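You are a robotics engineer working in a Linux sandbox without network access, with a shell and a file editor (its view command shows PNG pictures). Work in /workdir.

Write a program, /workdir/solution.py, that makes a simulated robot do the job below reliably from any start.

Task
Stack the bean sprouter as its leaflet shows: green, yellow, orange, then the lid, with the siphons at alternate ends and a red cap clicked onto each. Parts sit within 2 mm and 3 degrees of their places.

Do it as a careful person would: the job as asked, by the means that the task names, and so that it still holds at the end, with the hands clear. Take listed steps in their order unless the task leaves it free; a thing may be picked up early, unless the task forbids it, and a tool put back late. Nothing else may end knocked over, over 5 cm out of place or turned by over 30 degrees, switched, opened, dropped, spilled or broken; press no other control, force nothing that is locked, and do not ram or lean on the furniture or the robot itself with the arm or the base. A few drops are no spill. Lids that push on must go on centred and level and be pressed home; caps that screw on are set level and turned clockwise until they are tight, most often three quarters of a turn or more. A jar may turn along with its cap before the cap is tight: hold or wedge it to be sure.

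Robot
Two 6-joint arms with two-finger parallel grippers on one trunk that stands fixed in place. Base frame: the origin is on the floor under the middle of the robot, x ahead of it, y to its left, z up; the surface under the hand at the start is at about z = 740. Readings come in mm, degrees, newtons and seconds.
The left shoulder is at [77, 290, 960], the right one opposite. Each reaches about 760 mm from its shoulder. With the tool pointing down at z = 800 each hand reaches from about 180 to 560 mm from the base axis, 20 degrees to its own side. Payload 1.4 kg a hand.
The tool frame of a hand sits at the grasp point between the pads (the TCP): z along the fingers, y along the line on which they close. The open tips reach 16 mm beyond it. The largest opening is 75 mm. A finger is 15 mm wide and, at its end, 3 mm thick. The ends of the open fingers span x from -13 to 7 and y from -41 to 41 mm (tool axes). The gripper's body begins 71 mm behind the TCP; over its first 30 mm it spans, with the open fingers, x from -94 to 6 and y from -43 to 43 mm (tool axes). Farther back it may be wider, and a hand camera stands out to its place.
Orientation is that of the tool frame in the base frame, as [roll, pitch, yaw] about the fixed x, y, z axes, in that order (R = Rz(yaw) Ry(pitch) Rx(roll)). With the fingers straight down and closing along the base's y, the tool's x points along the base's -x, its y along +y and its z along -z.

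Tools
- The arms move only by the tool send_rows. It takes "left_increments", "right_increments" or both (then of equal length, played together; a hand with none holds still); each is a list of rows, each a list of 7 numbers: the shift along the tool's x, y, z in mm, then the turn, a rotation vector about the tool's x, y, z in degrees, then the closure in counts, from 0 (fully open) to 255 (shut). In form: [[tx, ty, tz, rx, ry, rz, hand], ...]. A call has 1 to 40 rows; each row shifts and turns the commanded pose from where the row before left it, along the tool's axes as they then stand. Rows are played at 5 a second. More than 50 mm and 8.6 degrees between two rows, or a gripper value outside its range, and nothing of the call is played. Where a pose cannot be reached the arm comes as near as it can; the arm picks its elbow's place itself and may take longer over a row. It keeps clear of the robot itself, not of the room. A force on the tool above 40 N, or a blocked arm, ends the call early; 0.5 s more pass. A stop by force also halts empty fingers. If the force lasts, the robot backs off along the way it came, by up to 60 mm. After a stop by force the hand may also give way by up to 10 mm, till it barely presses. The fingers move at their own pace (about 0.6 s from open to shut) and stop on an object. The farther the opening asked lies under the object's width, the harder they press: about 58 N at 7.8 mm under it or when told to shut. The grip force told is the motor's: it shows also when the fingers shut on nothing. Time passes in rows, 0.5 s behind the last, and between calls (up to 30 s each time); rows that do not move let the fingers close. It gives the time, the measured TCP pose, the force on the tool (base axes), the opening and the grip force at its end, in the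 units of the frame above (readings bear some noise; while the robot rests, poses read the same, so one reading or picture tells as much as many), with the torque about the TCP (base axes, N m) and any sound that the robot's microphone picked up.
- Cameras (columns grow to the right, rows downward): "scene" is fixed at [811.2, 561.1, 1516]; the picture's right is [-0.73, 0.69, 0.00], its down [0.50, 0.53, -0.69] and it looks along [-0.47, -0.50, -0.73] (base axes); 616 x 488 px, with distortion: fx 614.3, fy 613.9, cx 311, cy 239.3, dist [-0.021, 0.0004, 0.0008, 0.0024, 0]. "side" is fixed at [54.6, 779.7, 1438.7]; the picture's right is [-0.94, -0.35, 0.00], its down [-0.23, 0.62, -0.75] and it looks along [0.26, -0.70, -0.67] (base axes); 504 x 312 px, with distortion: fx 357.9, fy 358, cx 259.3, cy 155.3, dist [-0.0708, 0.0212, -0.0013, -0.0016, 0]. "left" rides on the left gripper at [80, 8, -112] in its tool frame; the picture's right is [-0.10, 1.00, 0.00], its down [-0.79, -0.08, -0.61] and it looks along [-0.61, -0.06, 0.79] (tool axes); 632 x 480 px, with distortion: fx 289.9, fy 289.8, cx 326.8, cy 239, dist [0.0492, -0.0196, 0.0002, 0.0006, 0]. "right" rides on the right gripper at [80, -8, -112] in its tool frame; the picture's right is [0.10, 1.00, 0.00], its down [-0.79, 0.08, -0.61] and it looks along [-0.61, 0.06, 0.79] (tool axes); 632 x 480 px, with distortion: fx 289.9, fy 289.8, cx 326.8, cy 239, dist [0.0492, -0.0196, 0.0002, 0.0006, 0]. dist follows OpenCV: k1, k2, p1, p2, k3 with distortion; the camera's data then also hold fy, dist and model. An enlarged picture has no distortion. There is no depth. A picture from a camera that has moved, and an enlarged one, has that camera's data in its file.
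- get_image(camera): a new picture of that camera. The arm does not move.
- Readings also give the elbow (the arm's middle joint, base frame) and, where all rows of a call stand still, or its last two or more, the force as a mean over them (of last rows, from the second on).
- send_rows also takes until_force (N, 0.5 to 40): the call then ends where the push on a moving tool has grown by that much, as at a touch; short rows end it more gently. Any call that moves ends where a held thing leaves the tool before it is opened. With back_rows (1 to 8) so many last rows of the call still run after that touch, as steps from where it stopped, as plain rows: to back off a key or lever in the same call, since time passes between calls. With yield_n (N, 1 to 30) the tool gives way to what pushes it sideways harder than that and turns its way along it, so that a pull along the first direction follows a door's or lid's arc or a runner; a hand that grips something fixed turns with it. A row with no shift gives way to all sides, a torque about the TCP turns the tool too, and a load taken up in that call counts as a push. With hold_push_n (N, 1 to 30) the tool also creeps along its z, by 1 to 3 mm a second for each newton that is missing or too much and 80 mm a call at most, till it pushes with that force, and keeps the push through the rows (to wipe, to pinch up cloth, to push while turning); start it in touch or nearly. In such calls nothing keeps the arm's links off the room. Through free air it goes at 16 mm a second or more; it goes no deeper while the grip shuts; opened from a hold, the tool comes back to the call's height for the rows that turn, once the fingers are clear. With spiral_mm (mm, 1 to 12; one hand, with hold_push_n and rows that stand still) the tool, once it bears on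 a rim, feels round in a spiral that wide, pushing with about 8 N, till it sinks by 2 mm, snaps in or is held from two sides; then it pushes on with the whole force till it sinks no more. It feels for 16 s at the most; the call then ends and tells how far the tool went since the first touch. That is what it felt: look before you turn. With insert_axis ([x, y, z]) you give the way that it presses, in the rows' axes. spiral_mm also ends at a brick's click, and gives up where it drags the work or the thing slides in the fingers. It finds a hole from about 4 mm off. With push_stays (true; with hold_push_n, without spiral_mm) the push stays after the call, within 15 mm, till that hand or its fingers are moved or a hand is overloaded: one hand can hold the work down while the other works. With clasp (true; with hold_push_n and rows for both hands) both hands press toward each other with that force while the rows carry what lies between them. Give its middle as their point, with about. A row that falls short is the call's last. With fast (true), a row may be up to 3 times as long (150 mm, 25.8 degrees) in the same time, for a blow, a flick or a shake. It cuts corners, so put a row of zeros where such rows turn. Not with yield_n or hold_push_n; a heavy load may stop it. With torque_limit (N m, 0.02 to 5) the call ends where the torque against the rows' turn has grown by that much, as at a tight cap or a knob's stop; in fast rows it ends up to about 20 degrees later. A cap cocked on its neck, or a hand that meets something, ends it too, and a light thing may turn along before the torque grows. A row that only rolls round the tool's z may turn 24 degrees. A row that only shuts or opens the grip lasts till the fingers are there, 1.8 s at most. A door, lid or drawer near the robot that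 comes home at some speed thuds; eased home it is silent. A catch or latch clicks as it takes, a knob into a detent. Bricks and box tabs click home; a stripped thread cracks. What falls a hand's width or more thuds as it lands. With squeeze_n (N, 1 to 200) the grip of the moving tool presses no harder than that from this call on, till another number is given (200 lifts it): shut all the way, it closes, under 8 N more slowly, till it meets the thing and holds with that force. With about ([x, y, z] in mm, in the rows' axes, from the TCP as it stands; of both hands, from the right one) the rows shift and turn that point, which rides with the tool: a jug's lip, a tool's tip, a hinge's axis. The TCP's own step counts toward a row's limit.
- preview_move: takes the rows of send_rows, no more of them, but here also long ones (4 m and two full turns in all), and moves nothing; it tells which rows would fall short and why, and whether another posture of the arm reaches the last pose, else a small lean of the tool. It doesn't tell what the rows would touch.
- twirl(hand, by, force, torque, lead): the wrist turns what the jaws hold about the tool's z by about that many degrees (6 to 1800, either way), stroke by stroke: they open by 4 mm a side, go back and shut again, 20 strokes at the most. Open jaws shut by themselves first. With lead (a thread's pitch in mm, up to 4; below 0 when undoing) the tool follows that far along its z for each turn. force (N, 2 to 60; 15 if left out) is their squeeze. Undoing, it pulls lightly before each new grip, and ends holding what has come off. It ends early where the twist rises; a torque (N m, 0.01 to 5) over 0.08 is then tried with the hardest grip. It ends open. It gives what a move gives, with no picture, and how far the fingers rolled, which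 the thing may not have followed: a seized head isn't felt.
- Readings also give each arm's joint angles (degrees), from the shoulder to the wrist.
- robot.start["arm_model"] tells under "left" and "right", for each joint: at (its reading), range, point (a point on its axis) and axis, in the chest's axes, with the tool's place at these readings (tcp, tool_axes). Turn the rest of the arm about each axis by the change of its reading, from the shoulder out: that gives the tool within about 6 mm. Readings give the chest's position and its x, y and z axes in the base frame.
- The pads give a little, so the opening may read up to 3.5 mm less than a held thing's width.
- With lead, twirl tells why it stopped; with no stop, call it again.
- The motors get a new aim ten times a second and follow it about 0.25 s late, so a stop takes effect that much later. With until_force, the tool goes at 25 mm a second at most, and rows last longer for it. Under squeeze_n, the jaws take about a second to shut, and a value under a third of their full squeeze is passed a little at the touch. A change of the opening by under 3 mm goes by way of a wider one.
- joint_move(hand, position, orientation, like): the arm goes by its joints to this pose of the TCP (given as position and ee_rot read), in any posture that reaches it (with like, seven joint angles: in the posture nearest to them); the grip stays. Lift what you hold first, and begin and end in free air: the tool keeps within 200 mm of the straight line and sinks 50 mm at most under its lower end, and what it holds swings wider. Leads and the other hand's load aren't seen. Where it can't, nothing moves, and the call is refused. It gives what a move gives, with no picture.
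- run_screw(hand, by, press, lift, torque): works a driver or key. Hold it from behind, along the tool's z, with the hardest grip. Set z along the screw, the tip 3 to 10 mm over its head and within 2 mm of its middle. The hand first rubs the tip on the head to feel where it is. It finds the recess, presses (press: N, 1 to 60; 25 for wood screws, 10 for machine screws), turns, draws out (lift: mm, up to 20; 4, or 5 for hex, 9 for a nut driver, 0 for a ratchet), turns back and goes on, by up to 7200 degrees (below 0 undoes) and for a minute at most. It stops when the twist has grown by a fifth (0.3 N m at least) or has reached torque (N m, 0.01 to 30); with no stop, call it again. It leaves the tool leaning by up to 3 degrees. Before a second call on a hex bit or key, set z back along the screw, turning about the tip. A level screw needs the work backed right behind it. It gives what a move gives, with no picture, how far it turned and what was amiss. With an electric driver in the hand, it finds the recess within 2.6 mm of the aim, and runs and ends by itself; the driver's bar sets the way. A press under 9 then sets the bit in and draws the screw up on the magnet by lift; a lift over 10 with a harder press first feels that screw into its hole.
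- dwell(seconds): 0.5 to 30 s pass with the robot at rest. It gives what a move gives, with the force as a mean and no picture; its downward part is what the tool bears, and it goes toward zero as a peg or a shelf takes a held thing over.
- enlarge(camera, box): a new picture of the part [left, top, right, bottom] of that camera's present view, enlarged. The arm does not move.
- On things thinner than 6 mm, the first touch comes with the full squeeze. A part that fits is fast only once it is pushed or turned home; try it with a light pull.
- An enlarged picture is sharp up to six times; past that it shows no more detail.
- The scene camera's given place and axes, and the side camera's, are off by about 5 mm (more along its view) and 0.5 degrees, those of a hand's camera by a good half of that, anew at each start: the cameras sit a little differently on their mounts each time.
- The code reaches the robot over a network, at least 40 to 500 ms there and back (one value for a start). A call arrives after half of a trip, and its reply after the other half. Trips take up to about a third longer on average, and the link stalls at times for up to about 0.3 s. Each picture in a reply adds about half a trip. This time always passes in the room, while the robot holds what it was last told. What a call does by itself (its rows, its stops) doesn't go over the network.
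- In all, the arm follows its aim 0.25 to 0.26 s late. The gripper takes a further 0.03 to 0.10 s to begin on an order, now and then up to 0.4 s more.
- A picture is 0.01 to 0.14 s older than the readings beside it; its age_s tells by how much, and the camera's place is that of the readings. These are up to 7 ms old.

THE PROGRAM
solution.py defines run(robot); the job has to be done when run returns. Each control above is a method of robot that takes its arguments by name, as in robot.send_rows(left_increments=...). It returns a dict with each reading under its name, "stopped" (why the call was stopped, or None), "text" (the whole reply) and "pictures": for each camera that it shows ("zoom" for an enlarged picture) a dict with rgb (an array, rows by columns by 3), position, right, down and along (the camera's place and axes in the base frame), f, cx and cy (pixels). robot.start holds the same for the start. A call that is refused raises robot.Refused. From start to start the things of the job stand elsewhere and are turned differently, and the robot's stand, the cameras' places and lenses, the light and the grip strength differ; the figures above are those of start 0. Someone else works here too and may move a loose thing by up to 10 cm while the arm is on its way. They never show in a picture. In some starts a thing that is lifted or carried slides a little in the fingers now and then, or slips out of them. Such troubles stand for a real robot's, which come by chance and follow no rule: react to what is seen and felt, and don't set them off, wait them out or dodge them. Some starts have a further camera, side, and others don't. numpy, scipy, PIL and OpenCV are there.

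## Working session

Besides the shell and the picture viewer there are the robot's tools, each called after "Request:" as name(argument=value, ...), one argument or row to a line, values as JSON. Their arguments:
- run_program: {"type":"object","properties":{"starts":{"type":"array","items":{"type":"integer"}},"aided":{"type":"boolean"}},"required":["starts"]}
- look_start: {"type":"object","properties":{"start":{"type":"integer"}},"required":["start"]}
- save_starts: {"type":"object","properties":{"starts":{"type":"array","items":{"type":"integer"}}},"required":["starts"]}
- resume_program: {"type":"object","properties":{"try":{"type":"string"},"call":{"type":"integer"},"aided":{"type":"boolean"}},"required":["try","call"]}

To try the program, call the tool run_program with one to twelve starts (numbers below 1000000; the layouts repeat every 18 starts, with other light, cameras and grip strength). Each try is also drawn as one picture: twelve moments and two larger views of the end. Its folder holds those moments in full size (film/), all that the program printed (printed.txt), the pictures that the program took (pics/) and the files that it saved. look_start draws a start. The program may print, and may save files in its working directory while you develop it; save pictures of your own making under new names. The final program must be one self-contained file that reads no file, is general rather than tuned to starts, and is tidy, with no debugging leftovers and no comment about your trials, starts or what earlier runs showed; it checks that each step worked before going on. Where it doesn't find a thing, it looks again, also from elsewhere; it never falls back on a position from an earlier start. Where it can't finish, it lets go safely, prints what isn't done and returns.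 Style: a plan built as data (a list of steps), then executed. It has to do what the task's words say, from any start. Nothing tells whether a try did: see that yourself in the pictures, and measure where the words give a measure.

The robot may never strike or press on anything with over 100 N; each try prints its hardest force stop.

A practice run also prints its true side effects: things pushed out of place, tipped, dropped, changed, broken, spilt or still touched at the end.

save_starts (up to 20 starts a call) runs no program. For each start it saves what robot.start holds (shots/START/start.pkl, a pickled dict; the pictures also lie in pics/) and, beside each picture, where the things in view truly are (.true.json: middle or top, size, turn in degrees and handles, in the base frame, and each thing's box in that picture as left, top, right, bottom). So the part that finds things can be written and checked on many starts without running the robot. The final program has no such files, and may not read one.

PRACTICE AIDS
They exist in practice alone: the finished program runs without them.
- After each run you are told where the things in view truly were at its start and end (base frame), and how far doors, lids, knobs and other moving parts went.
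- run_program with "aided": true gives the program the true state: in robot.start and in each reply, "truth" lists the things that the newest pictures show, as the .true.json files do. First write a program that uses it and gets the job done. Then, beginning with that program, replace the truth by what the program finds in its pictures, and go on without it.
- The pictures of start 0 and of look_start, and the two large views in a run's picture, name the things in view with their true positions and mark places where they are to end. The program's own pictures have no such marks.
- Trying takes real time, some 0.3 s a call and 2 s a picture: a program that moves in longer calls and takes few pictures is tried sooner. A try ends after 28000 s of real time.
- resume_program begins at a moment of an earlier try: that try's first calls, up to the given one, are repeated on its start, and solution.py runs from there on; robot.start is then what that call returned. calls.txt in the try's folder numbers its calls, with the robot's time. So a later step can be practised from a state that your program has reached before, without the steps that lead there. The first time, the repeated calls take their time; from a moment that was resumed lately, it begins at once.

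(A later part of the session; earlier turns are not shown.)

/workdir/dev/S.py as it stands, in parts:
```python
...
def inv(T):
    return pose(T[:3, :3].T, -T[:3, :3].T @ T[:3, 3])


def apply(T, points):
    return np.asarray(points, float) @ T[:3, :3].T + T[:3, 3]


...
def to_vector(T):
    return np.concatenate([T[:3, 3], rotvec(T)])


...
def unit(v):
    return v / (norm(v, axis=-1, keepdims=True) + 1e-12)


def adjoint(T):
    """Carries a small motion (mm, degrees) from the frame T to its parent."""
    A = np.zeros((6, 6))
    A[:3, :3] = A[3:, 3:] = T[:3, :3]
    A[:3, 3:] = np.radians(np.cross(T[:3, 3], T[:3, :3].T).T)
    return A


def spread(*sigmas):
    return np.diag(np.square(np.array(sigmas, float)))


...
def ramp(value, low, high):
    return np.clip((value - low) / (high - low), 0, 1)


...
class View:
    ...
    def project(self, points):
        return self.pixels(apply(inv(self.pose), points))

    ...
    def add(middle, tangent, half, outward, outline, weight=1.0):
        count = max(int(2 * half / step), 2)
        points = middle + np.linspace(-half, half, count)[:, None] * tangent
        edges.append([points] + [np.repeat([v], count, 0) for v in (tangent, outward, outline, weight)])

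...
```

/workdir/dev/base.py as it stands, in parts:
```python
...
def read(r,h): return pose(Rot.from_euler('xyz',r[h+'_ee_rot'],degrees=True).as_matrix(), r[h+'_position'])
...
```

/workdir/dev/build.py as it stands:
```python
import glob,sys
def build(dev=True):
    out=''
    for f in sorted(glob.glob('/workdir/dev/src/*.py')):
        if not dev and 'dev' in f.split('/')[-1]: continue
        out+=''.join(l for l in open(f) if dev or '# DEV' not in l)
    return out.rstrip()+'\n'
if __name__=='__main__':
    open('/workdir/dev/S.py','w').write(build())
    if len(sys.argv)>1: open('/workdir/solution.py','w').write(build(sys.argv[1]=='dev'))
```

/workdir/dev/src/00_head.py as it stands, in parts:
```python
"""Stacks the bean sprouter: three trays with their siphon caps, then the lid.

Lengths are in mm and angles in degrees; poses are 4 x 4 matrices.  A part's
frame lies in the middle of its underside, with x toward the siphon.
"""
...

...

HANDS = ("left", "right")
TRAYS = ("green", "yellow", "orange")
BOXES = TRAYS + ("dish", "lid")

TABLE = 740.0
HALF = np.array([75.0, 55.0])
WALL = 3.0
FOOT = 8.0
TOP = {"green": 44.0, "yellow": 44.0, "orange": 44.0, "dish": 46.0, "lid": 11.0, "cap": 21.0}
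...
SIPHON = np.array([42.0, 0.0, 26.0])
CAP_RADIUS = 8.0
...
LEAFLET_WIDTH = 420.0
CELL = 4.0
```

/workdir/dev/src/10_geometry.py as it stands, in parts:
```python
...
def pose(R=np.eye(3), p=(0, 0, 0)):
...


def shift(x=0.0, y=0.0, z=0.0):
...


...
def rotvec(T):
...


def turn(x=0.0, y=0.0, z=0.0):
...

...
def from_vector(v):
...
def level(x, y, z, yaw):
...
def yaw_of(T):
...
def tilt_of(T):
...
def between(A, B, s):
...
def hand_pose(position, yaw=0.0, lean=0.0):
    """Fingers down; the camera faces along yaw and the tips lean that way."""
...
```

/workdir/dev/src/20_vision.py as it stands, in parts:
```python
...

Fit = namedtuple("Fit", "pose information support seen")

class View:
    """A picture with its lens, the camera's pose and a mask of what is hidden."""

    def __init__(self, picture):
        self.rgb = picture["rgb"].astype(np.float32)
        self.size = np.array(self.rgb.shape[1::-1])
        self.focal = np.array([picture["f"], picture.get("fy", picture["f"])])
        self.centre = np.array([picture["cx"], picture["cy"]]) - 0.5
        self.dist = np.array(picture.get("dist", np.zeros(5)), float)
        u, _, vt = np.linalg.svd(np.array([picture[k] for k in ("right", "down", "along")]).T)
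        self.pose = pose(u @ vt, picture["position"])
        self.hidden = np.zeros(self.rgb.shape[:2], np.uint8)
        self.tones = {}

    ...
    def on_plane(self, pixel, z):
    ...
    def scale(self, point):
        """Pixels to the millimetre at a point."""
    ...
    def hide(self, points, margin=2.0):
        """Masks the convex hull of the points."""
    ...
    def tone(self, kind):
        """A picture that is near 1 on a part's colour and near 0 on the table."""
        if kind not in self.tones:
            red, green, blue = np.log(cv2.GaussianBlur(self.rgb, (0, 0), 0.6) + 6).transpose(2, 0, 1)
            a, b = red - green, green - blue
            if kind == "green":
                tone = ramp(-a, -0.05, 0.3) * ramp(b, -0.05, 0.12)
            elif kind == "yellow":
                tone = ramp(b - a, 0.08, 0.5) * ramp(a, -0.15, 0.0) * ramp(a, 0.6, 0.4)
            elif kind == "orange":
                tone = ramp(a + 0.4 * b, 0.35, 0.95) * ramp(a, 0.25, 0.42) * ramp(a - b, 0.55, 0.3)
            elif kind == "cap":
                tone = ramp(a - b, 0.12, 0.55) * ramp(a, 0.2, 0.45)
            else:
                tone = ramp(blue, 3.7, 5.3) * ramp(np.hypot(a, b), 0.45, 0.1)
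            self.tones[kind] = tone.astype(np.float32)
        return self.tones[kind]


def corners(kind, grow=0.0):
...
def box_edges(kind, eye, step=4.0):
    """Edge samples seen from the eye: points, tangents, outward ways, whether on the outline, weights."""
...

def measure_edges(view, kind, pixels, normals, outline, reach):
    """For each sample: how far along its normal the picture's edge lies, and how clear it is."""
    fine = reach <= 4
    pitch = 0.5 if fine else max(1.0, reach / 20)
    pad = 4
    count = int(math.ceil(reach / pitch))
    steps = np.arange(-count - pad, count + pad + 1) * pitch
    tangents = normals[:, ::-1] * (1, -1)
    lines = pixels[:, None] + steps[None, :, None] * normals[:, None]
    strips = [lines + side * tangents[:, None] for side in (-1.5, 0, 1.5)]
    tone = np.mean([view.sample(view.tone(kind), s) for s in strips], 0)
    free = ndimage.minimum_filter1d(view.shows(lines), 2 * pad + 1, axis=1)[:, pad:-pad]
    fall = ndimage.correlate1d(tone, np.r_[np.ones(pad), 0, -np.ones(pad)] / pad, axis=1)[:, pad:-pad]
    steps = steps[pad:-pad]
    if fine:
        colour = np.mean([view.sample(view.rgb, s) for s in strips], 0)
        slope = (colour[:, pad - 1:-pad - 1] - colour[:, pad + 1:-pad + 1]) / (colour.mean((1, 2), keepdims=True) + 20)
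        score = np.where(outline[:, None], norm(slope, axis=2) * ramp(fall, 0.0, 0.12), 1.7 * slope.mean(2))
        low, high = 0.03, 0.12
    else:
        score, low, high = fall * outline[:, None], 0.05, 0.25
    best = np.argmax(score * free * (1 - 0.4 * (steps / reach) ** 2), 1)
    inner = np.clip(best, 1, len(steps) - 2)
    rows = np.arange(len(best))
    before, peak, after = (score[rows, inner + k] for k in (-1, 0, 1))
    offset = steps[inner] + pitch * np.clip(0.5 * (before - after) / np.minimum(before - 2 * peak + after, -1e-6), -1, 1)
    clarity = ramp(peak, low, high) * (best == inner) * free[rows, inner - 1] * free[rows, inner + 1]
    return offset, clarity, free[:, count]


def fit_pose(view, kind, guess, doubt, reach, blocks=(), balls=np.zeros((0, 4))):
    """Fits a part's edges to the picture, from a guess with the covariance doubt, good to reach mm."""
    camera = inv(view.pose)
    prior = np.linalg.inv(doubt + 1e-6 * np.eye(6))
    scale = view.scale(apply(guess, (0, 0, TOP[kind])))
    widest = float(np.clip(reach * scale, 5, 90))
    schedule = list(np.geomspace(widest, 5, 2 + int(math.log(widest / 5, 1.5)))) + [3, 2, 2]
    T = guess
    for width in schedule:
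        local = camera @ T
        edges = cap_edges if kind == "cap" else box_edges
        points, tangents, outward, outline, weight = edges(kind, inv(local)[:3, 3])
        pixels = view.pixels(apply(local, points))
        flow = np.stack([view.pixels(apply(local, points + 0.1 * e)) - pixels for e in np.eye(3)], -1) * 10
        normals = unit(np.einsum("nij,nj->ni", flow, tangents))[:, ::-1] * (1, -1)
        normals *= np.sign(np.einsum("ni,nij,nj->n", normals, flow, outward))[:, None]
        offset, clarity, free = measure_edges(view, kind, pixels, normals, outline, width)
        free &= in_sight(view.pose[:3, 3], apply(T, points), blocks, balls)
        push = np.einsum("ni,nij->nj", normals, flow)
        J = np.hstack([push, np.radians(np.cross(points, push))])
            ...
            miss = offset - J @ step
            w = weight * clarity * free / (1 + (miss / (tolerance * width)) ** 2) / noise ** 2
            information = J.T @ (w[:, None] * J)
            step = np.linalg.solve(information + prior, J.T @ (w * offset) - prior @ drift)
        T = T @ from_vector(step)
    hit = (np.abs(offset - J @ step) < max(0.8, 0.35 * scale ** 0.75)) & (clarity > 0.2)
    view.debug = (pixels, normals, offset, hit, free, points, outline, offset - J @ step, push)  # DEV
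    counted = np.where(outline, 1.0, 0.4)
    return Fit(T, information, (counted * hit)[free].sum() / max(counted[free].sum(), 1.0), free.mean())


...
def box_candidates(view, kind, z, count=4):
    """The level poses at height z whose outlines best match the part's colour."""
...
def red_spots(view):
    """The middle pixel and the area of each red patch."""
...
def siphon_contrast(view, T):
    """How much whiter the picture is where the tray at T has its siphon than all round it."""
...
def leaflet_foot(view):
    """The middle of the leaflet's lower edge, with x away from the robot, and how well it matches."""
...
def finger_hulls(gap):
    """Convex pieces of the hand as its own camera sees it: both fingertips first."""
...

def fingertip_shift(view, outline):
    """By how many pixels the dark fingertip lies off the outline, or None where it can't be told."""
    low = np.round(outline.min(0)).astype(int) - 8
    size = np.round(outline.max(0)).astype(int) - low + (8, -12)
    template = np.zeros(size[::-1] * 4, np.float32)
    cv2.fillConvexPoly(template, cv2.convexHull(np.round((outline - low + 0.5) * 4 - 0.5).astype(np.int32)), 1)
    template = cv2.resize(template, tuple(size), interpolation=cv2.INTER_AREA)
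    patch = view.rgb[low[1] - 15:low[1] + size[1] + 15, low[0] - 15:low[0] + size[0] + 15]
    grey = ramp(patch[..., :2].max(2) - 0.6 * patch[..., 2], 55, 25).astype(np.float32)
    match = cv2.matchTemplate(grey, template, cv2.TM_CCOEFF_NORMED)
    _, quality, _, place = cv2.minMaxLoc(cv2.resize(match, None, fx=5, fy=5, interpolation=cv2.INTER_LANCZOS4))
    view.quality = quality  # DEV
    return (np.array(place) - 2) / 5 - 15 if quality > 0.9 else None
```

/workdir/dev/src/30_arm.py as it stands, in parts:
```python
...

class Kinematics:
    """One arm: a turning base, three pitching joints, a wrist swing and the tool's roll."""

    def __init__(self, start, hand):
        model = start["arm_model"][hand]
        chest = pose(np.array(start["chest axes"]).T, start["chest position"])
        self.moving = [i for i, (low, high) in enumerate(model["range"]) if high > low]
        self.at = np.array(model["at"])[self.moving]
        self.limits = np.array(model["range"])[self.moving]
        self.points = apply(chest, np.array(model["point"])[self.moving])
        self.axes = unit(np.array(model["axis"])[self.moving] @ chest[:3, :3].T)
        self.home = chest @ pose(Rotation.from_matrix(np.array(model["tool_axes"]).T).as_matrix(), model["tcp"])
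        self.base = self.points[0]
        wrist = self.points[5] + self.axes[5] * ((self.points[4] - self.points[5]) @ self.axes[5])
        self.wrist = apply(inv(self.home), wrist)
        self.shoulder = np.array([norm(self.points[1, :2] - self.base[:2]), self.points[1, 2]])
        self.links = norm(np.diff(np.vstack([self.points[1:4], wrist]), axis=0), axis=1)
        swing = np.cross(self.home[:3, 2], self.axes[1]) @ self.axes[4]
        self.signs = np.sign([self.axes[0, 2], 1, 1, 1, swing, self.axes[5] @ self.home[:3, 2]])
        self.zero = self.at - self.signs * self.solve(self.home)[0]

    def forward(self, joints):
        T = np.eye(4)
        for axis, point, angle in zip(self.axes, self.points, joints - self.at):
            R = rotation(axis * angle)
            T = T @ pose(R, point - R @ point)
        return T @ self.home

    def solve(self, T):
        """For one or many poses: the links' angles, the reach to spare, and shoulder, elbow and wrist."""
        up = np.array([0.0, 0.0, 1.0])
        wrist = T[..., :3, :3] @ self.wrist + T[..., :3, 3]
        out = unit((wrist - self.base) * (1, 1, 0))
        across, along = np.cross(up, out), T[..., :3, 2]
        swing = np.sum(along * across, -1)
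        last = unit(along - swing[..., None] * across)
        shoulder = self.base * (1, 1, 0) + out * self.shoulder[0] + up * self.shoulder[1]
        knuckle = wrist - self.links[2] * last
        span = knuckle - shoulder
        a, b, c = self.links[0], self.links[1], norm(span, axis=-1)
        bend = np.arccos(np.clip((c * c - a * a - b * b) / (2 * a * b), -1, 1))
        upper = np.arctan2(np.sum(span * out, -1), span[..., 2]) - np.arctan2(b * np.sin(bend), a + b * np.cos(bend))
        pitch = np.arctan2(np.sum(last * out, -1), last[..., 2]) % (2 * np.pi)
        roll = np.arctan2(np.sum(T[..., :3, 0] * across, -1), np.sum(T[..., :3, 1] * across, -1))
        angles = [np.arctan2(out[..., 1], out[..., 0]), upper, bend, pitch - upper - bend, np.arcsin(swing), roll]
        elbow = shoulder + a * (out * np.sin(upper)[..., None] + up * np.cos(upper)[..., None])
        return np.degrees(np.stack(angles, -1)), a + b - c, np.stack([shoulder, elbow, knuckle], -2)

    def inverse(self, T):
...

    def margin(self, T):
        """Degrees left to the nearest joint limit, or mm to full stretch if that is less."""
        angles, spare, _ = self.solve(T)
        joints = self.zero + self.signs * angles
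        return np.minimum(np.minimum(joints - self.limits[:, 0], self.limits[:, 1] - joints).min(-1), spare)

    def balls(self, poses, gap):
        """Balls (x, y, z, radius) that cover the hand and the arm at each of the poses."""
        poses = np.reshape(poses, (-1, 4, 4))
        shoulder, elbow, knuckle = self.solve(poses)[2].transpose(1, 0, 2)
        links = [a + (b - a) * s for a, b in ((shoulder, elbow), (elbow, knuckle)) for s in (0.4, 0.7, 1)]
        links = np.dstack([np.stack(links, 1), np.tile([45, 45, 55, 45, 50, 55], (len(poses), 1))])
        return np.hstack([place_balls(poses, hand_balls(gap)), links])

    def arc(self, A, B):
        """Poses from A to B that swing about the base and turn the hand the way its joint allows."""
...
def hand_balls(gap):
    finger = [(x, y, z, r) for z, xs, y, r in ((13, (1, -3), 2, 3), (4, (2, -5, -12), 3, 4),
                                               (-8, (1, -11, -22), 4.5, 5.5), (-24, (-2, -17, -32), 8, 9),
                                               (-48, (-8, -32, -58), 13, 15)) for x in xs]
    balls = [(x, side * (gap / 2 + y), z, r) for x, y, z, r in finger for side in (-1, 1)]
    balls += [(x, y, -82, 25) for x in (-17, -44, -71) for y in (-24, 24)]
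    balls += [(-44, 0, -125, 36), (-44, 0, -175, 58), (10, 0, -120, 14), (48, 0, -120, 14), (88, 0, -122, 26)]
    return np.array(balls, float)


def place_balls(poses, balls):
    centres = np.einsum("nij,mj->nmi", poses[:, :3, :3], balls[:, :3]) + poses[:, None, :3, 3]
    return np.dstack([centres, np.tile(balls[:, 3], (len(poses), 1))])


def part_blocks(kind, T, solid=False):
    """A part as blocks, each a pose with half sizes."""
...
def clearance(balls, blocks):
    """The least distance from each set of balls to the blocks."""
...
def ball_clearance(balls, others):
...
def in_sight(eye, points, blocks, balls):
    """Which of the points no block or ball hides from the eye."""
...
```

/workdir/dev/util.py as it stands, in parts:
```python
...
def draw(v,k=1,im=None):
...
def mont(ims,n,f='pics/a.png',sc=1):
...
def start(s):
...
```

View /workdir/pics/a.png

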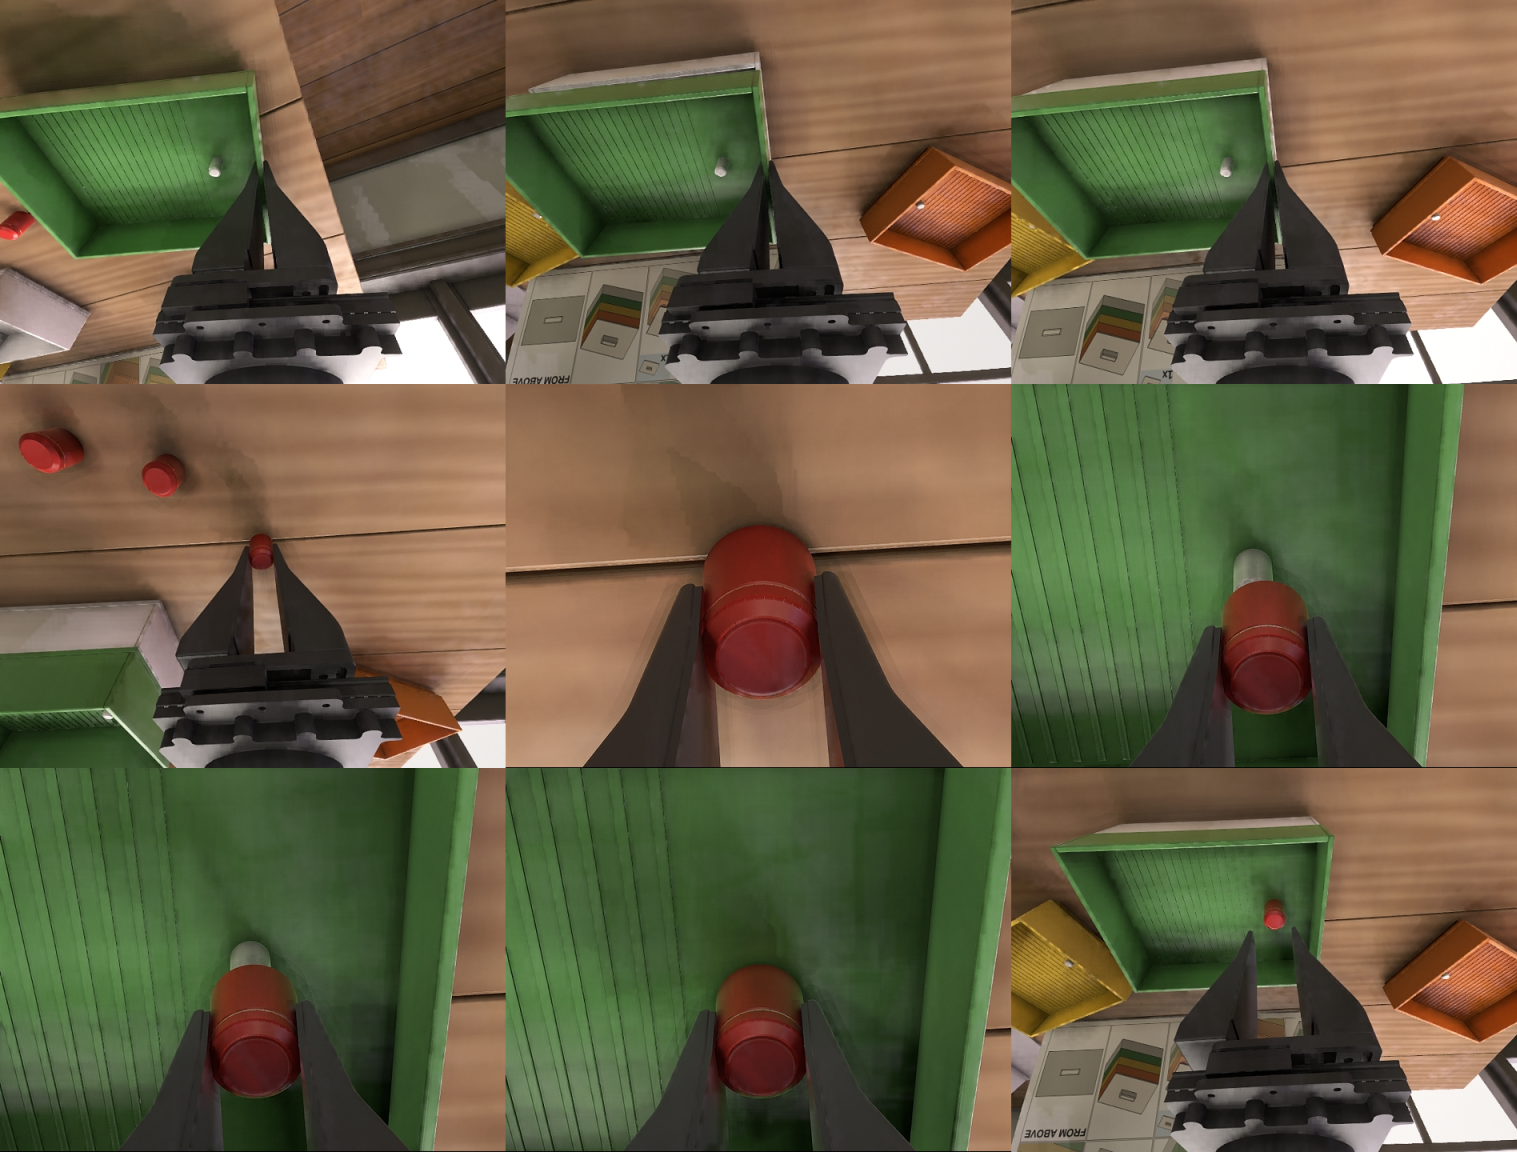

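```bash
cd /workdir; python3 - <<'EOF'
import re
p='dev/src/20_vision.py'; s=open(p).read()
s=s[:s.index('\n\ndef fingertip_shift')]
s=s.replace('''"pose information support seen")''','''"pose information support seen surprise")''')
s=s.replace('''    def __init__(self, picture):
        self.rgb''','''    def __init__(self, picture, camera=None):
        self.camera = camera
        self.rgb''')
s=s.replace('''            else:
                tone = ramp(blue''','''            elif kind == "fingers":
                tone = ramp(np.maximum(red, green), 5.0, 4.0) * ramp(np.hypot(a, b), 0.6, 0.15)
            else:
                tone = ramp(blue''')
s=s.replace('''def measure_edges(''','''def finger_edges(kind, eye):
    """Samples of the open fingers' outline as the hand's own camera sees it, in the form of box_edges."""
    edges = []
    for side in (-1, 1):
        outline = (np.array(FINGER_OUTLINE) + (0, OPEN / 2, 0)) * (1, side, 1)
        for a, b in zip(outline, outline[1:]):
            points = a + np.linspace(0.15, 0.85, 12)[:, None] * (b - a)
            edges.append([points, 0 * points + unit(b - a), side * unit(np.cross(b - a, points - eye))])
    points, tangents, outward = (np.concatenate(column) for column in zip(*edges))
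    return points, tangents, outward, np.ones(len(points), bool), np.ones(len(points))


def measure_edges(''')
s=s.replace('''def fit_pose(view, kind, guess, doubt, reach, blocks=(), balls=np.zeros((0, 4))):
    """Fits a part's edges to the picture, from a guess with the covariance doubt, good to reach mm."""
''','''def fit_pose(view, kind, guess, doubt, start, reach, blocks=(), balls=np.zeros((0, 4))):
    """Fits the edges within reach mm of start, for a part expected at guess with the covariance doubt."""
    edges = {"cap": cap_edges, "fingers": finger_edges}.get(kind, box_edges)
''')
s=s.replace('''    T = guess
''','''    T = start
''').replace('''        edges = cap_edges if kind == "cap" else box_edges
''','')
s=s.replace('''    return Fit(T, information, (counted * hit)[free].sum() / max(counted[free].sum(), 1.0), free.mean())''','''    support = (counted * hit)[free].sum() / max(counted[free].sum(), 1.0)
    return Fit(T, information, support, free.mean(), math.sqrt(drift @ prior @ drift))''')
open(p,'w').write(s)
p='dev/src/00_head.py'; s=open(p).read()
s=s.replace('CELL = 4.0\n','''CELL = 4.0

OPEN = 75.0
FINGER_OUTLINE = ((-45, 0, -30), (-6, 0, 16), (3, 0, 16), (3, 3.5, 16), (3, 9.5, -10), (3, 25, -44))
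''')
open(p,'w').write(s)
EOF
python3 dev/build.py; cat > dev/t7.py <<'EOF'
from util import *
R=[];D=[];ims=[]
for s in range(18):
    st,th=start(s)
    for c in HANDS:
        v=View(st['pictures'][c]); T=base.read(st,c)
        A=adjoint(inv(T)@v.pose); C=A@spread(2.5,2.5,3,.3,.3,.3)@A.T
        f=fit_pose(v,'fingers',T,C,T,7)
        D.append(np.r_[to_vector(inv(T)@f.pose),f.support,f.surprise]); R.append(v.debug[7].reshape(10,3,4).mean(2))
        if s<3: ims.append(draw(v,2)[360:720,280:1060])
D=np.array(D); print(D[:,6].round(2)); print(D[::2].mean(0),D[::2].std(0)); print(D[1::2].mean(0),D[1::2].std(0)); print(np.median(R,0).reshape(2,-1))
mont(ims,2)
print(st['arm_model']['left']['range'])
L=pickle.load(open('runs/007_start0/log.pkl','rb'))
ps=[l[2]['pic'] for l in L if l[0]=='pic' and l[1]=='left']
for p in ps[10:12]: print({k:(v if k!='rgb' else v.shape) for k,v in p.items()})
EOF
python3 dev/t7.py
```

```text
Traceback (most recent call last):
  File "/workdir/dev/t7.py", line 8, in <module>
    f=fit_pose(v,'fingers',T,C,T,7)
  File "/workdir/dev/S.py", line 308, in fit_pose
    scale = view.scale(apply(guess, (0, 0, TOP[kind])))
                                           ~~~^^^^^^
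KeyError: 'fingers'
```

View /workdir/pics/a.png

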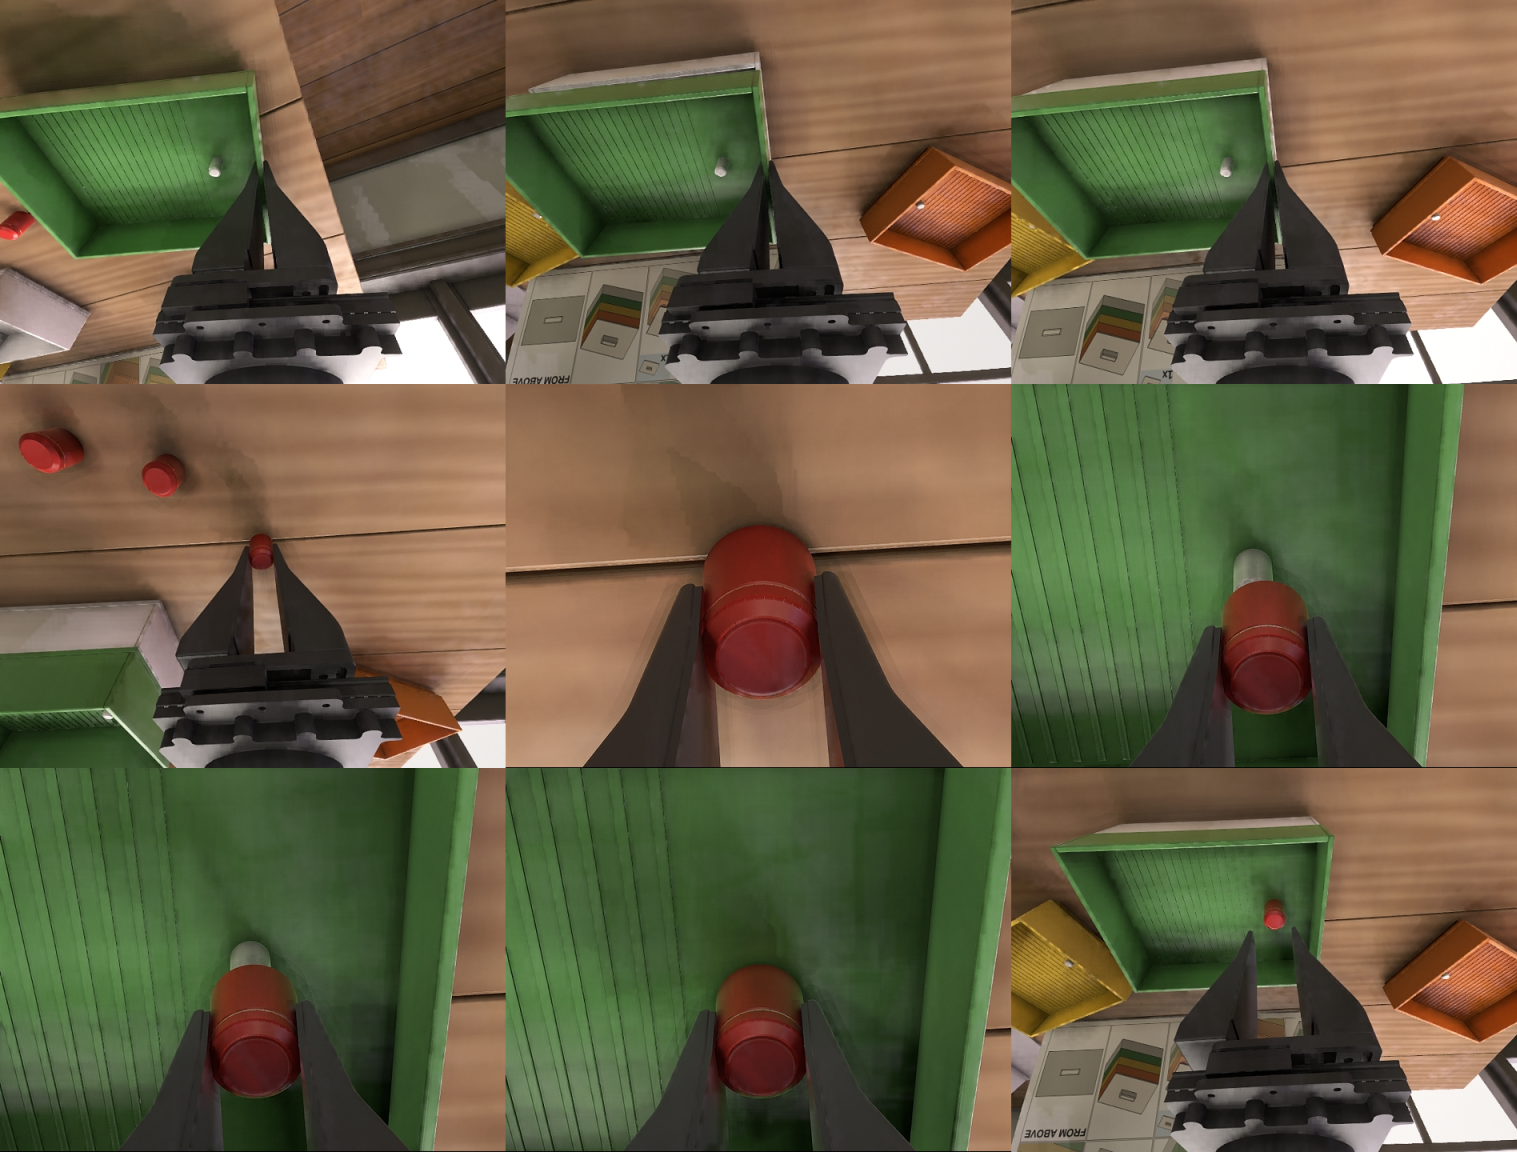

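```bash
cd /workdir; sed -i 's/scale = view.scale(apply(guess, (0, 0, TOP\[kind\])))/scale = view.scale(apply(start, (0, 0, TOP.get(kind, 0))))/' dev/src/20_vision.py; python3 dev/build.py; python3 dev/t7.py
```

```text
[0.62 0.52 0.52 0.55 0.5  0.56 0.66 0.57 0.54 0.51 0.57 0.49 0.52 0.46 0.57 0.55 0.54 0.61 0.54 0.59 0.57 0.57 0.56 0.57 0.57 0.55 0.56 0.53 0.57 0.57 0.56 0.53 0.57 0.52 0.56 0.54]
[ 1.03 -0.19 -1.33 -0.03  0.05  0.04  0.56  1.25] [2.32 1.2  2.38 0.05 0.05 0.04 0.03 0.61]
[ 0.82  1.11 -1.25  0.02  0.04 -0.07  0.54  1.48] [2.82 1.26 3.   0.06 0.04 0.05 0.03 0.75]
[[-1.57 -0.55  0.18 -0.01  0.01 -0.01  2.    1.98  1.95  1.2   0.59  0.06 -0.03 -0.58 -1.08]
 [-1.64 -0.65  0.1  -0.04  0.06  0.02  1.96  1.99  2.    1.18  0.63  0.18 -0.02 -0.51 -1.11]]
[[-148.0, 173.0], [-88.0, 118.0], [0.0, 0.0], [2.0, 175.0], [-88.0, 88.0], [2.0, 178.0], [-118.0, 118.0]]
{'position': array([237.2, 207.6, 876.3]), 'right': array([0.1, 1. , 0. ]), 'down': array([ 0.79, -0.08,  0.61]), 'along': array([ 0.61, -0.06, -0.79]), 'f': 289.9, 'cx': 326.8, 'cy': 239.0, 'fy': 289.8, 'dist': array([ 0.05, -0.02,  0.  ,  0.  ,  0.  ]), 'model': 'radial', 'age_s': 0.028, 'rgb': (480, 632, 3)}
{'position': array([237.2, 207.6, 876.3]), 'right': array([0.1, 1. , 0. ]), 'down': array([ 0.79, -0.08,  0.61]), 'along': array([ 0.61, -0.06, -0.79]), 'f': 1391.4, 'cx': 320.0, 'cy': 425.5, 'age_s': 0.029, 'rgb': (479, 632, 3)}
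```

View /workdir/pics/a.png

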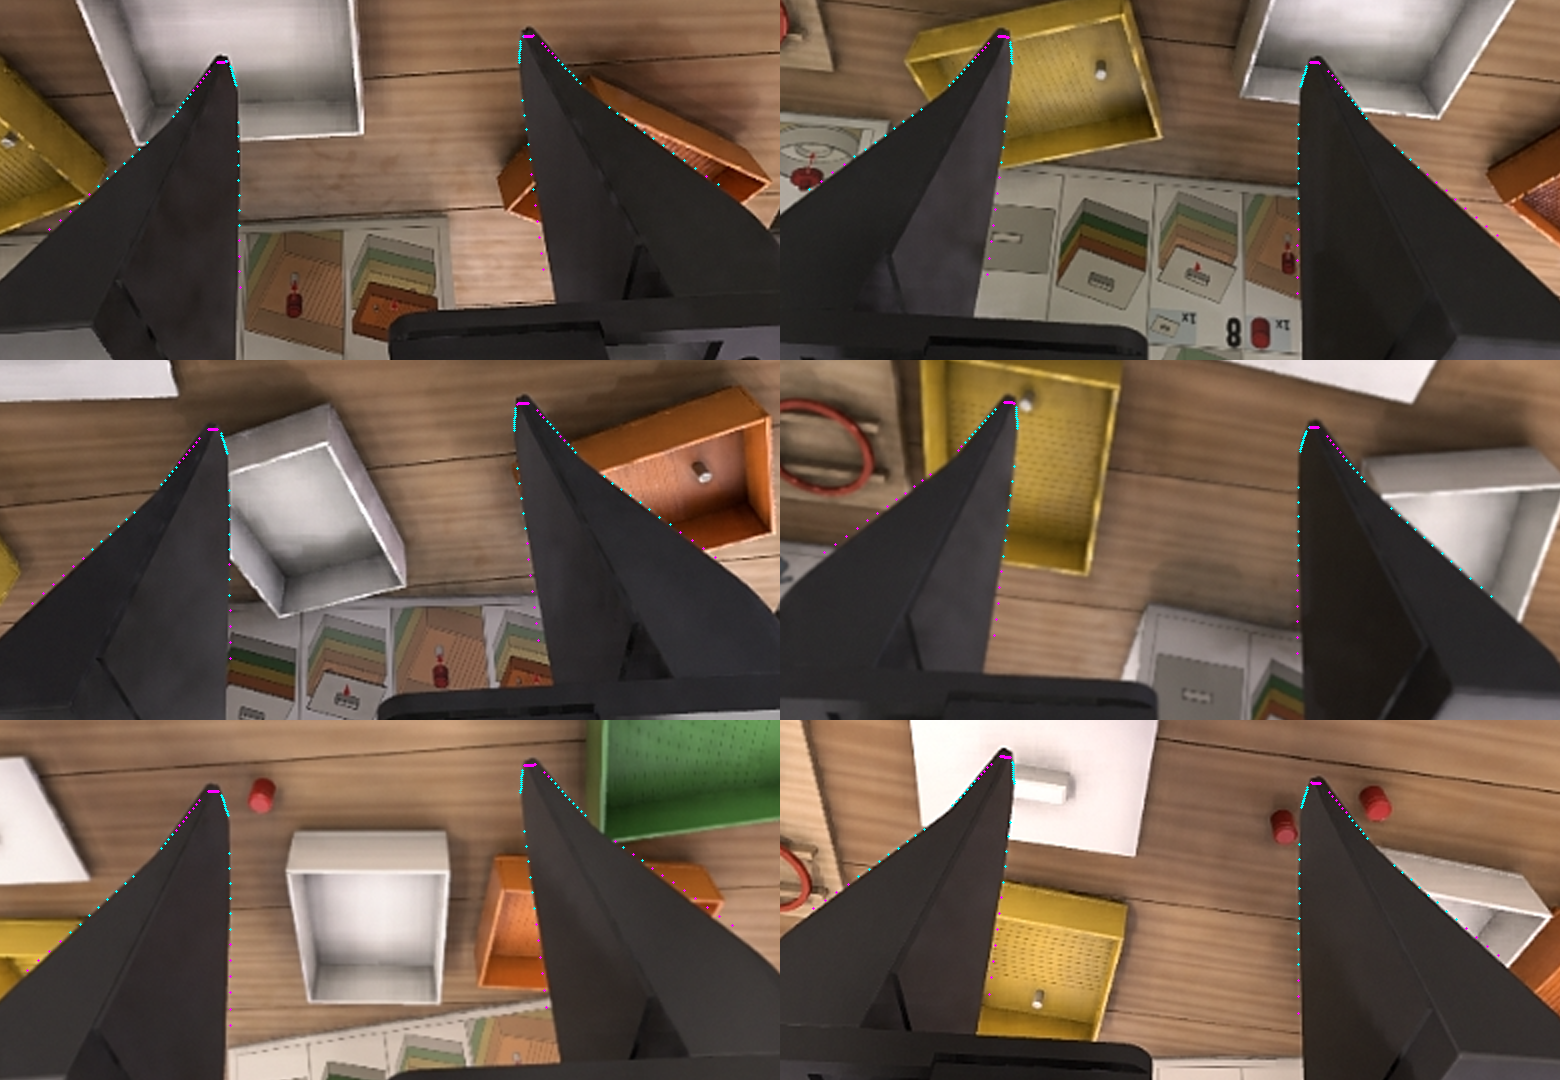

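```bash
cd /workdir; cat > dev/t8.py <<'EOF'
from util import *
import S
from scipy.optimize import least_squares
V=[]
for s in range(18):
    st,th=start(s)
    for c in HANDS: V.append((View(st['pictures'][c]),base.read(st,c)))
def outline(p): return ((p[0],0,-30),(p[1],0,16),(p[2],0,16),(p[2],p[3],16),(p[2],p[4],p[6]),(p[2],p[5],-44))
p=np.array([-45,-6,4,3,9.5,25,-10.])
for it in range(4):
    S.FINGER_OUTLINE=outline(p); M=[]; D=[]; R=[]
    for v,T in V:
        A=adjoint(inv(T)@v.pose); C=A@spread(2.5,2.5,3,.3,.3,.3)@A.T
        f=fit_pose(v,'fingers',T,C,T,7); px,n,o=v.debug[:3]
        M.append((px+n*o[:,None],n)); D.append(np.r_[to_vector(inv(T)@f.pose),f.support]); R.append(v.debug[7].reshape(10,3,4).mean(2))
    D=np.array(D); print(p,D.mean(0),D[:,6].min()); print(np.median(R,0).reshape(2,-1).mean(0))
    def res(x):
        S.FINGER_OUTLINE=outline(x[:7]); P=finger_edges('',np.zeros(3))[0]; r=[x[7:]/2.5]
        for (v,T),(m,n),d in zip(V,M,x[7:].reshape(-1,3)): r.append(((v.project(apply(T,P+d))-m)*n).sum(1))
        return np.concatenate(r)
    p=least_squares(res,np.r_[p,D[:,:3].ravel()],loss='soft_l1',max_nfev=15).x[:7]
for i in (0,1):
    v,T=V[i]; d=D[i::2,:3]@(inv(v.pose)@T)[:3,:3].T; print(d.mean(0),d.std(0))
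EOF
python3 dev/t8.py
```

```text
[-45.   -6.    4.    3.    9.5  25.  -10. ] [ 0.41  0.45 -1.25 -0.01  0.03 -0.01  0.5 ] 0.43333333333333335
[-1.78 -0.85 -0.09 -0.04  0.03  0.01  1.91  1.91  1.92  1.5   0.75  0.01 -0.34 -0.75 -1.35]
[-39.    -7.45   5.18   3.25   7.77  22.74  -9.52] [ 0.18  0.47 -0.83  0.    0.09 -0.02  0.86] 0.75
[-0.24  0.01 -0.12 -0.31 -0.17 -0.24  0.32  0.61  0.73 -0.01  0.01  0.06 -0.29 -0.48 -0.71]
[-38.75  -7.81   5.83   2.79   7.53  21.55 -10.6 ] [ 0.13  0.47 -1.23  0.01 -0.02 -0.03  0.98] 0.9
[-0.24  0.1  -0.06 -0.13  0.03  0.   -0.21  0.01  0.11  0.03  0.04  0.04 -0.    0.01 -0.  ]
[-38.72  -7.89   5.84   2.78   7.53  21.55 -10.64] [ 0.13  0.47 -1.24  0.01 -0.02 -0.03  0.97] 0.9
[-0.22  0.1  -0.07 -0.13  0.04  0.02 -0.21  0.01  0.1   0.03  0.04  0.05  0.    0.01 -0.01]
[-0.15  0.62 -1.21] [1.11 1.67 2.95]
[ 1.05  0.8  -0.83] [1.25 1.3  4.14]
```

```bash
cd /workdir; python3 - <<'EOF'
p='dev/src/00_head.py'; s=open(p).read()
s=s[:s.index('FINGER_OUTLINE')]+'''FINGER_OUTLINE = ((-38.7, 0, -30), (-7.9, 0, 16), (5.8, 0, 16), (5.8, 2.8, 16), (5.8, 7.5, -10.6), (5.8, 21.5, -44))
CAP_SEAT = 12.0
ATTEMPTS = 10

Step = namedtuple("Step", "part base")
PLAN = [
    Step("green", "dish"),
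    Step("cap", "green"),
    Step("yellow", "green"),
    Step("cap", "yellow"),
    Step("orange", "yellow"),
    Step("cap", "orange"),
    Step("lid", "orange"),
]

# Finger gaps: on the way in, on the part and after letting go; then the height to come from.
Grip = namedtuple("Grip", "wide holding loose hover")
GRIPS = {"cap": Grip(38, 14.5, 26, 42), "lid": Grip(42, 13.5, 28, 32), **{tray: Grip(32, 2.4, 18, 38) for tray in TRAYS}}


class Trouble(Exception):
    """Something went otherwise than planned."""


def kind_of(name):
    return name.split()[0]

'''
s=s.replace('BOXES = TRAYS + ("dish", "lid")\n','CAPS = ("cap 1", "cap 2", "cap 3")\nPARTS = TRAYS + ("dish", "lid") + CAPS\n')
open(p,'w').write(s)

p='dev/src/30_arm.py'; s=open(p).read()
s=s.replace('class Kinematics:','class Arm:')
s=s.replace('''        self.zero = self.at - self.signs * self.solve(self.home)[0]
''','''        self.zero = self.at - self.signs * self.solve(self.home)[0]
        self.hand, self.opening = hand, OPEN
        self.read(start)

    def read(self, reply):
        R = Rotation.from_euler("xyz", reply[self.hand + "_ee_rot"], degrees=True).as_matrix()
        self.reading, self.gap = pose(R, reply[self.hand + "_position"]), reply[self.hand + "_finger_gap"]
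        self.joints = self.inverse(self.reading)
        self.residue = inv(self.forward(self.joints)) @ self.reading
''')
a=s.index('    def margin('); b=s.index('    def balls(')
s=s[:a]+'''    def bent(self, T, offsets):
        """Where the tool at T gets when each joint is turned by its offset."""
        joints = self.inverse(T)
        return self.forward(joints + offsets) @ inv(self.forward(joints)) @ T

    def margin(self, T, offsets):
        """Degrees left to the nearest joint limit, with the elbow kept a little bent."""
        joints = self.inverse(T) - offsets
        return np.minimum(joints - self.limits[:, 0] - (0, 0, 16, 0, 0, 0), self.limits[:, 1] - joints).min(-1)

'''+s[b:]
s=s.replace("the links' angles, the reach to spare, and shoulder","the links' angles, and the places of shoulder").replace("np.stack(angles, -1)), a + b - c, np.stack","np.stack(angles, -1)), np.stack").replace("self.solve(poses)[2]","self.solve(poses)[1]")
s=s.replace('''((13, (1, -3), 2, 3),''','''((13, (3, -5), 2, 3),''')
s=s.replace('''def place_balls(''','''def part_balls(kind):
    if kind == "cap":
        return np.array([(0, 0, z, CAP_RADIUS + 1) for z in (7, 14)], float)
    grid = itertools.product(np.linspace(-1, 1, 9) * HALF[0], np.linspace(-1, 1, 7) * HALF[1], (0, TOP[kind]), [0])
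    return np.array([ball for ball in grid if ball[2] == 0 or (np.abs(ball[:2]) == HALF).any()])


def place_balls(''')
open(p,'w').write(s)
EOF
cat > dev/src/40_belief.py <<'EOF'

# ------------------------------------------------------ what is believed where

class Belief:
    """A Kalman filter over named poses and joint vectors, each with six freedoms."""

    def __init__(self):
        self.mean, self.span, self.covariance = {}, {}, np.zeros((0, 0))

    def set(self, name, value, covariance):
        if name not in self.span:
            self.span[name] = slice(len(self.covariance), len(self.covariance) + 6)
            self.covariance = np.pad(self.covariance, (0, 6))
        self.replace(name, value, np.zeros((6, len(self.covariance))))
        self.loosen(name, covariance)

    def loosen(self, name, covariance):
        self.covariance[self.span[name], self.span[name]] += covariance

    def replace(self, name, value, J):
        """Gives an entry a new value that depends on the old state with the slope J."""
        span = self.span[name]
        self.mean[name] = value
        self.covariance[span] = J @ self.covariance
        self.covariance[:, span] = self.covariance @ J.T

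    def fade(self, name, kept, sigmas):
        """Keeps a share of a vector and draws the rest anew."""
        J = np.zeros((6, len(self.covariance)))
        J[:, self.span[name]] = np.diag(kept)
        self.replace(name, kept * self.mean[name], J)
        self.loosen(name, spread(*sigmas) * (1 - kept ** 2))

    def stepped(self, name, step):
        value = self.mean[name]
        return value @ from_vector(step) if value.ndim == 2 else value + step

    def slope(self, function, names, mean):
        back = inv(function(mean))
        J = np.zeros((6, len(self.covariance)))
        for name, i in itertools.product(names, range(6)):
            step = 0.01 * np.eye(6)[i]
            value = mean[name] @ from_vector(step) if mean[name].ndim == 2 else mean[name] + step
            J[:, self.span[name].start + i] = 100 * to_vector(back @ function({**mean, name: value}))
        return J

    def doubt(self, function, names):
        J = self.slope(function, names, self.mean)
        return J @ self.covariance @ J.T

    def update(self, function, names, fit, noise):
        """Takes in a fit that was made with this belief's doubt, plus the noise, as its prior."""
        mean, step = self.mean, np.zeros(len(self.covariance))
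        for _ in range(3):
            J = self.slope(function, names, mean)
            before = J @ self.covariance @ J.T + noise
            gain = np.linalg.solve(before, J @ self.covariance).T
            step = gain @ (to_vector(inv(function(mean)) @ fit.pose) + J @ step)
            mean = {name: self.stepped(name, step[span]) for name, span in self.span.items()}
            if np.abs(step).max() < 0.5:
                break
        after = np.linalg.inv(np.linalg.inv(before) + fit.information)
        covariance = self.covariance - gain @ (before - after) @ gain.T
        self.mean, self.covariance = mean, (covariance + covariance.T) / 2


class World:
    """The arms, the cameras and the parts.  The arms' true angles are learnt from the pictures."""

    PLAY = (0.15, 0.08, 0.08, 0.12, 0.2, 0.2)

    def __init__(self, start):
        self.arms = {hand: Arm(start, hand) for hand in HANDS}
        self.belief = Belief()
        self.parent = {}
        self.known = set()
        self.covered = set()
        self.base_of = {}
        self.leaflet = None
        for camera, picture in start["pictures"].items():
            T = View(picture).pose
            if camera in HANDS:
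                self.parent[camera + " camera"] = camera
                self.belief.set(camera + " camera", inv(self.arms[camera].reading) @ T, spread(2, 2, 3.5, 0.3, 0.3, 0.3))
                self.belief.set(camera + " offsets", np.zeros(6), spread(1.5, 1.5, 1.5, 2.5, 2.5, 2.5))
                self.belief.set(camera + " play", np.zeros(6), spread(*self.PLAY))
            else:
                self.belief.set(camera + " camera", T, spread(5, 5, 9, 0.5, 0.5, 0.5))

    def frame(self, name, mean=None):
        """The believed pose of a hand's tool, a camera or a part."""
        mean = mean or self.belief.mean
        if name in HANDS:
            arm = self.arms[name]
            return arm.forward(arm.joints + mean[name + " offsets"] + mean[name + " play"]) @ arm.residue
        return self.frame(self.parent[name], mean) @ mean[name] if name in self.parent else mean[name]

    def sources(self, name):
        if name in HANDS:
            return {name + " offsets", name + " play"}
        return {name} | (self.sources(self.parent[name]) if name in self.parent else set())

    def relation(self, origin, name):
        """The pose of a frame in another (None is the base) as a function of the state, and what it depends on."""
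        if origin is None:
            return lambda mean: self.frame(name, mean), self.sources(name)
        return lambda mean: inv(self.frame(origin, mean)) @ self.frame(name, mean), self.sources(origin) ^ self.sources(name)

    def offsets(self, hand):
        return self.belief.mean[hand + " offsets"] + self.belief.mean[hand + " play"]

    def note(self, reply):
        """Takes in new readings; the farther an arm went, the less is known of its errors."""
        for hand, arm in self.arms.items():
            before = arm.joints
            arm.read(reply)
            moved = np.abs(arm.joints - before)
            self.belief.loosen(hand + " offsets", spread(0.015, 0.02, 0.025, 0.03, 0.03, 0.03) * moved.sum())
            self.belief.fade(hand + " play", np.exp(-moved - 0.05 * moved.sum()), self.PLAY)

    def attach(self, name, hand):
        """From now on the part rides with the hand, or with None stays where it is."""
        function, names = self.relation(hand, name)
        mean = self.belief.mean
        self.belief.replace(name, function(mean), self.belief.slope(function, names, mean))
        self.parent.pop(name, None)
        if hand:
            self.parent[name] = hand

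    def load(self, hand):
        return next((name for name in PARTS if self.parent.get(name) == hand), None)

    def slack(self, name, across, up, tilt, yaw):
        """A covariance for a part, given about the vertical."""
        A = adjoint(pose(self.frame(name)[:3, :3].T))
        return A @ spread(across, across, up, tilt, tilt, yaw) @ A.T

    def loosen(self, name, *sigmas):
        self.belief.loosen(name, self.slack(name, *sigmas))

    def in_view(self):
        return [name for name in PARTS if name in self.known and name not in self.covered]

    def fixtures(self):
        """The robot's own stand and the leaflets, which lean back; unseen, they count as close behind the dish."""
        foot = self.leaflet
        if foot is None:
            foot = level(self.frame("dish")[0, 3] + 110 if "dish" in self.known else 520, 200, TABLE, 0)
        return [(shift(10, 0, 832), np.array([150, 430, 30])), (shift(-40, 0, 1200), np.array([110, 110, 400])),
                (foot @ turn(y=30) @ shift(20, LEAFLET_WIDTH / 2 - 590, 155), np.array([22, 600, 160]))]

    def blocks(self, without=(), solid=False):
        """The fixtures and the parts that stand in the room."""
        blocks = self.fixtures()
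        for name in self.in_view():
            if name not in without:
                T = self.frame(name)
                blocks += part_blocks(kind_of(name), T, solid)
                if self.base_of.get(name) in self.covered:
                    under = (T[2, 3] - TABLE) / 2
                    blocks.append((T @ shift(z=-under), np.append(HALF, under)))
        return blocks

    def balls(self, hand):
        return self.arms[hand].balls(self.frame(hand), self.arms[hand].gap)[0]

    def margin(self, hand, poses):
        return self.arms[hand].margin(np.asarray(poses), self.offsets(hand))

EOF
cat > dev/src/50_eyes.py <<'EOF'

# ------------------------------------------------------------------ looking

class Eyes:
    """Takes pictures and brings the world up to date with them."""

    NOISE = spread(0.12, 0.12, 0.2, 0.15, 0.15, 0.08)

    def __init__(self, robot, world):
        self.robot, self.world = robot, world
        self.lenses = {camera: View(picture) for camera, picture in robot.start["pictures"].items()}
        self.fixed = [camera for camera in self.lenses if camera not in HANDS]

    def take(self, camera, points=None):
        """A new view, enlarged about the points if they are given; None if they are out of the picture."""
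        lens = self.lenses[camera]
        lens.pose = self.world.frame(camera + " camera")
        low, high = np.zeros(2), lens.size
        if points is not None:
            pixels = lens.project(points)
            low, high = np.maximum(pixels.min(0), 0), np.minimum(pixels.max(0), lens.size)
            if (high - low < 4).any():
                return None
        share = max(((high - low + 8) / lens.size).max(), 1 / 6)
        if share > 0.7:
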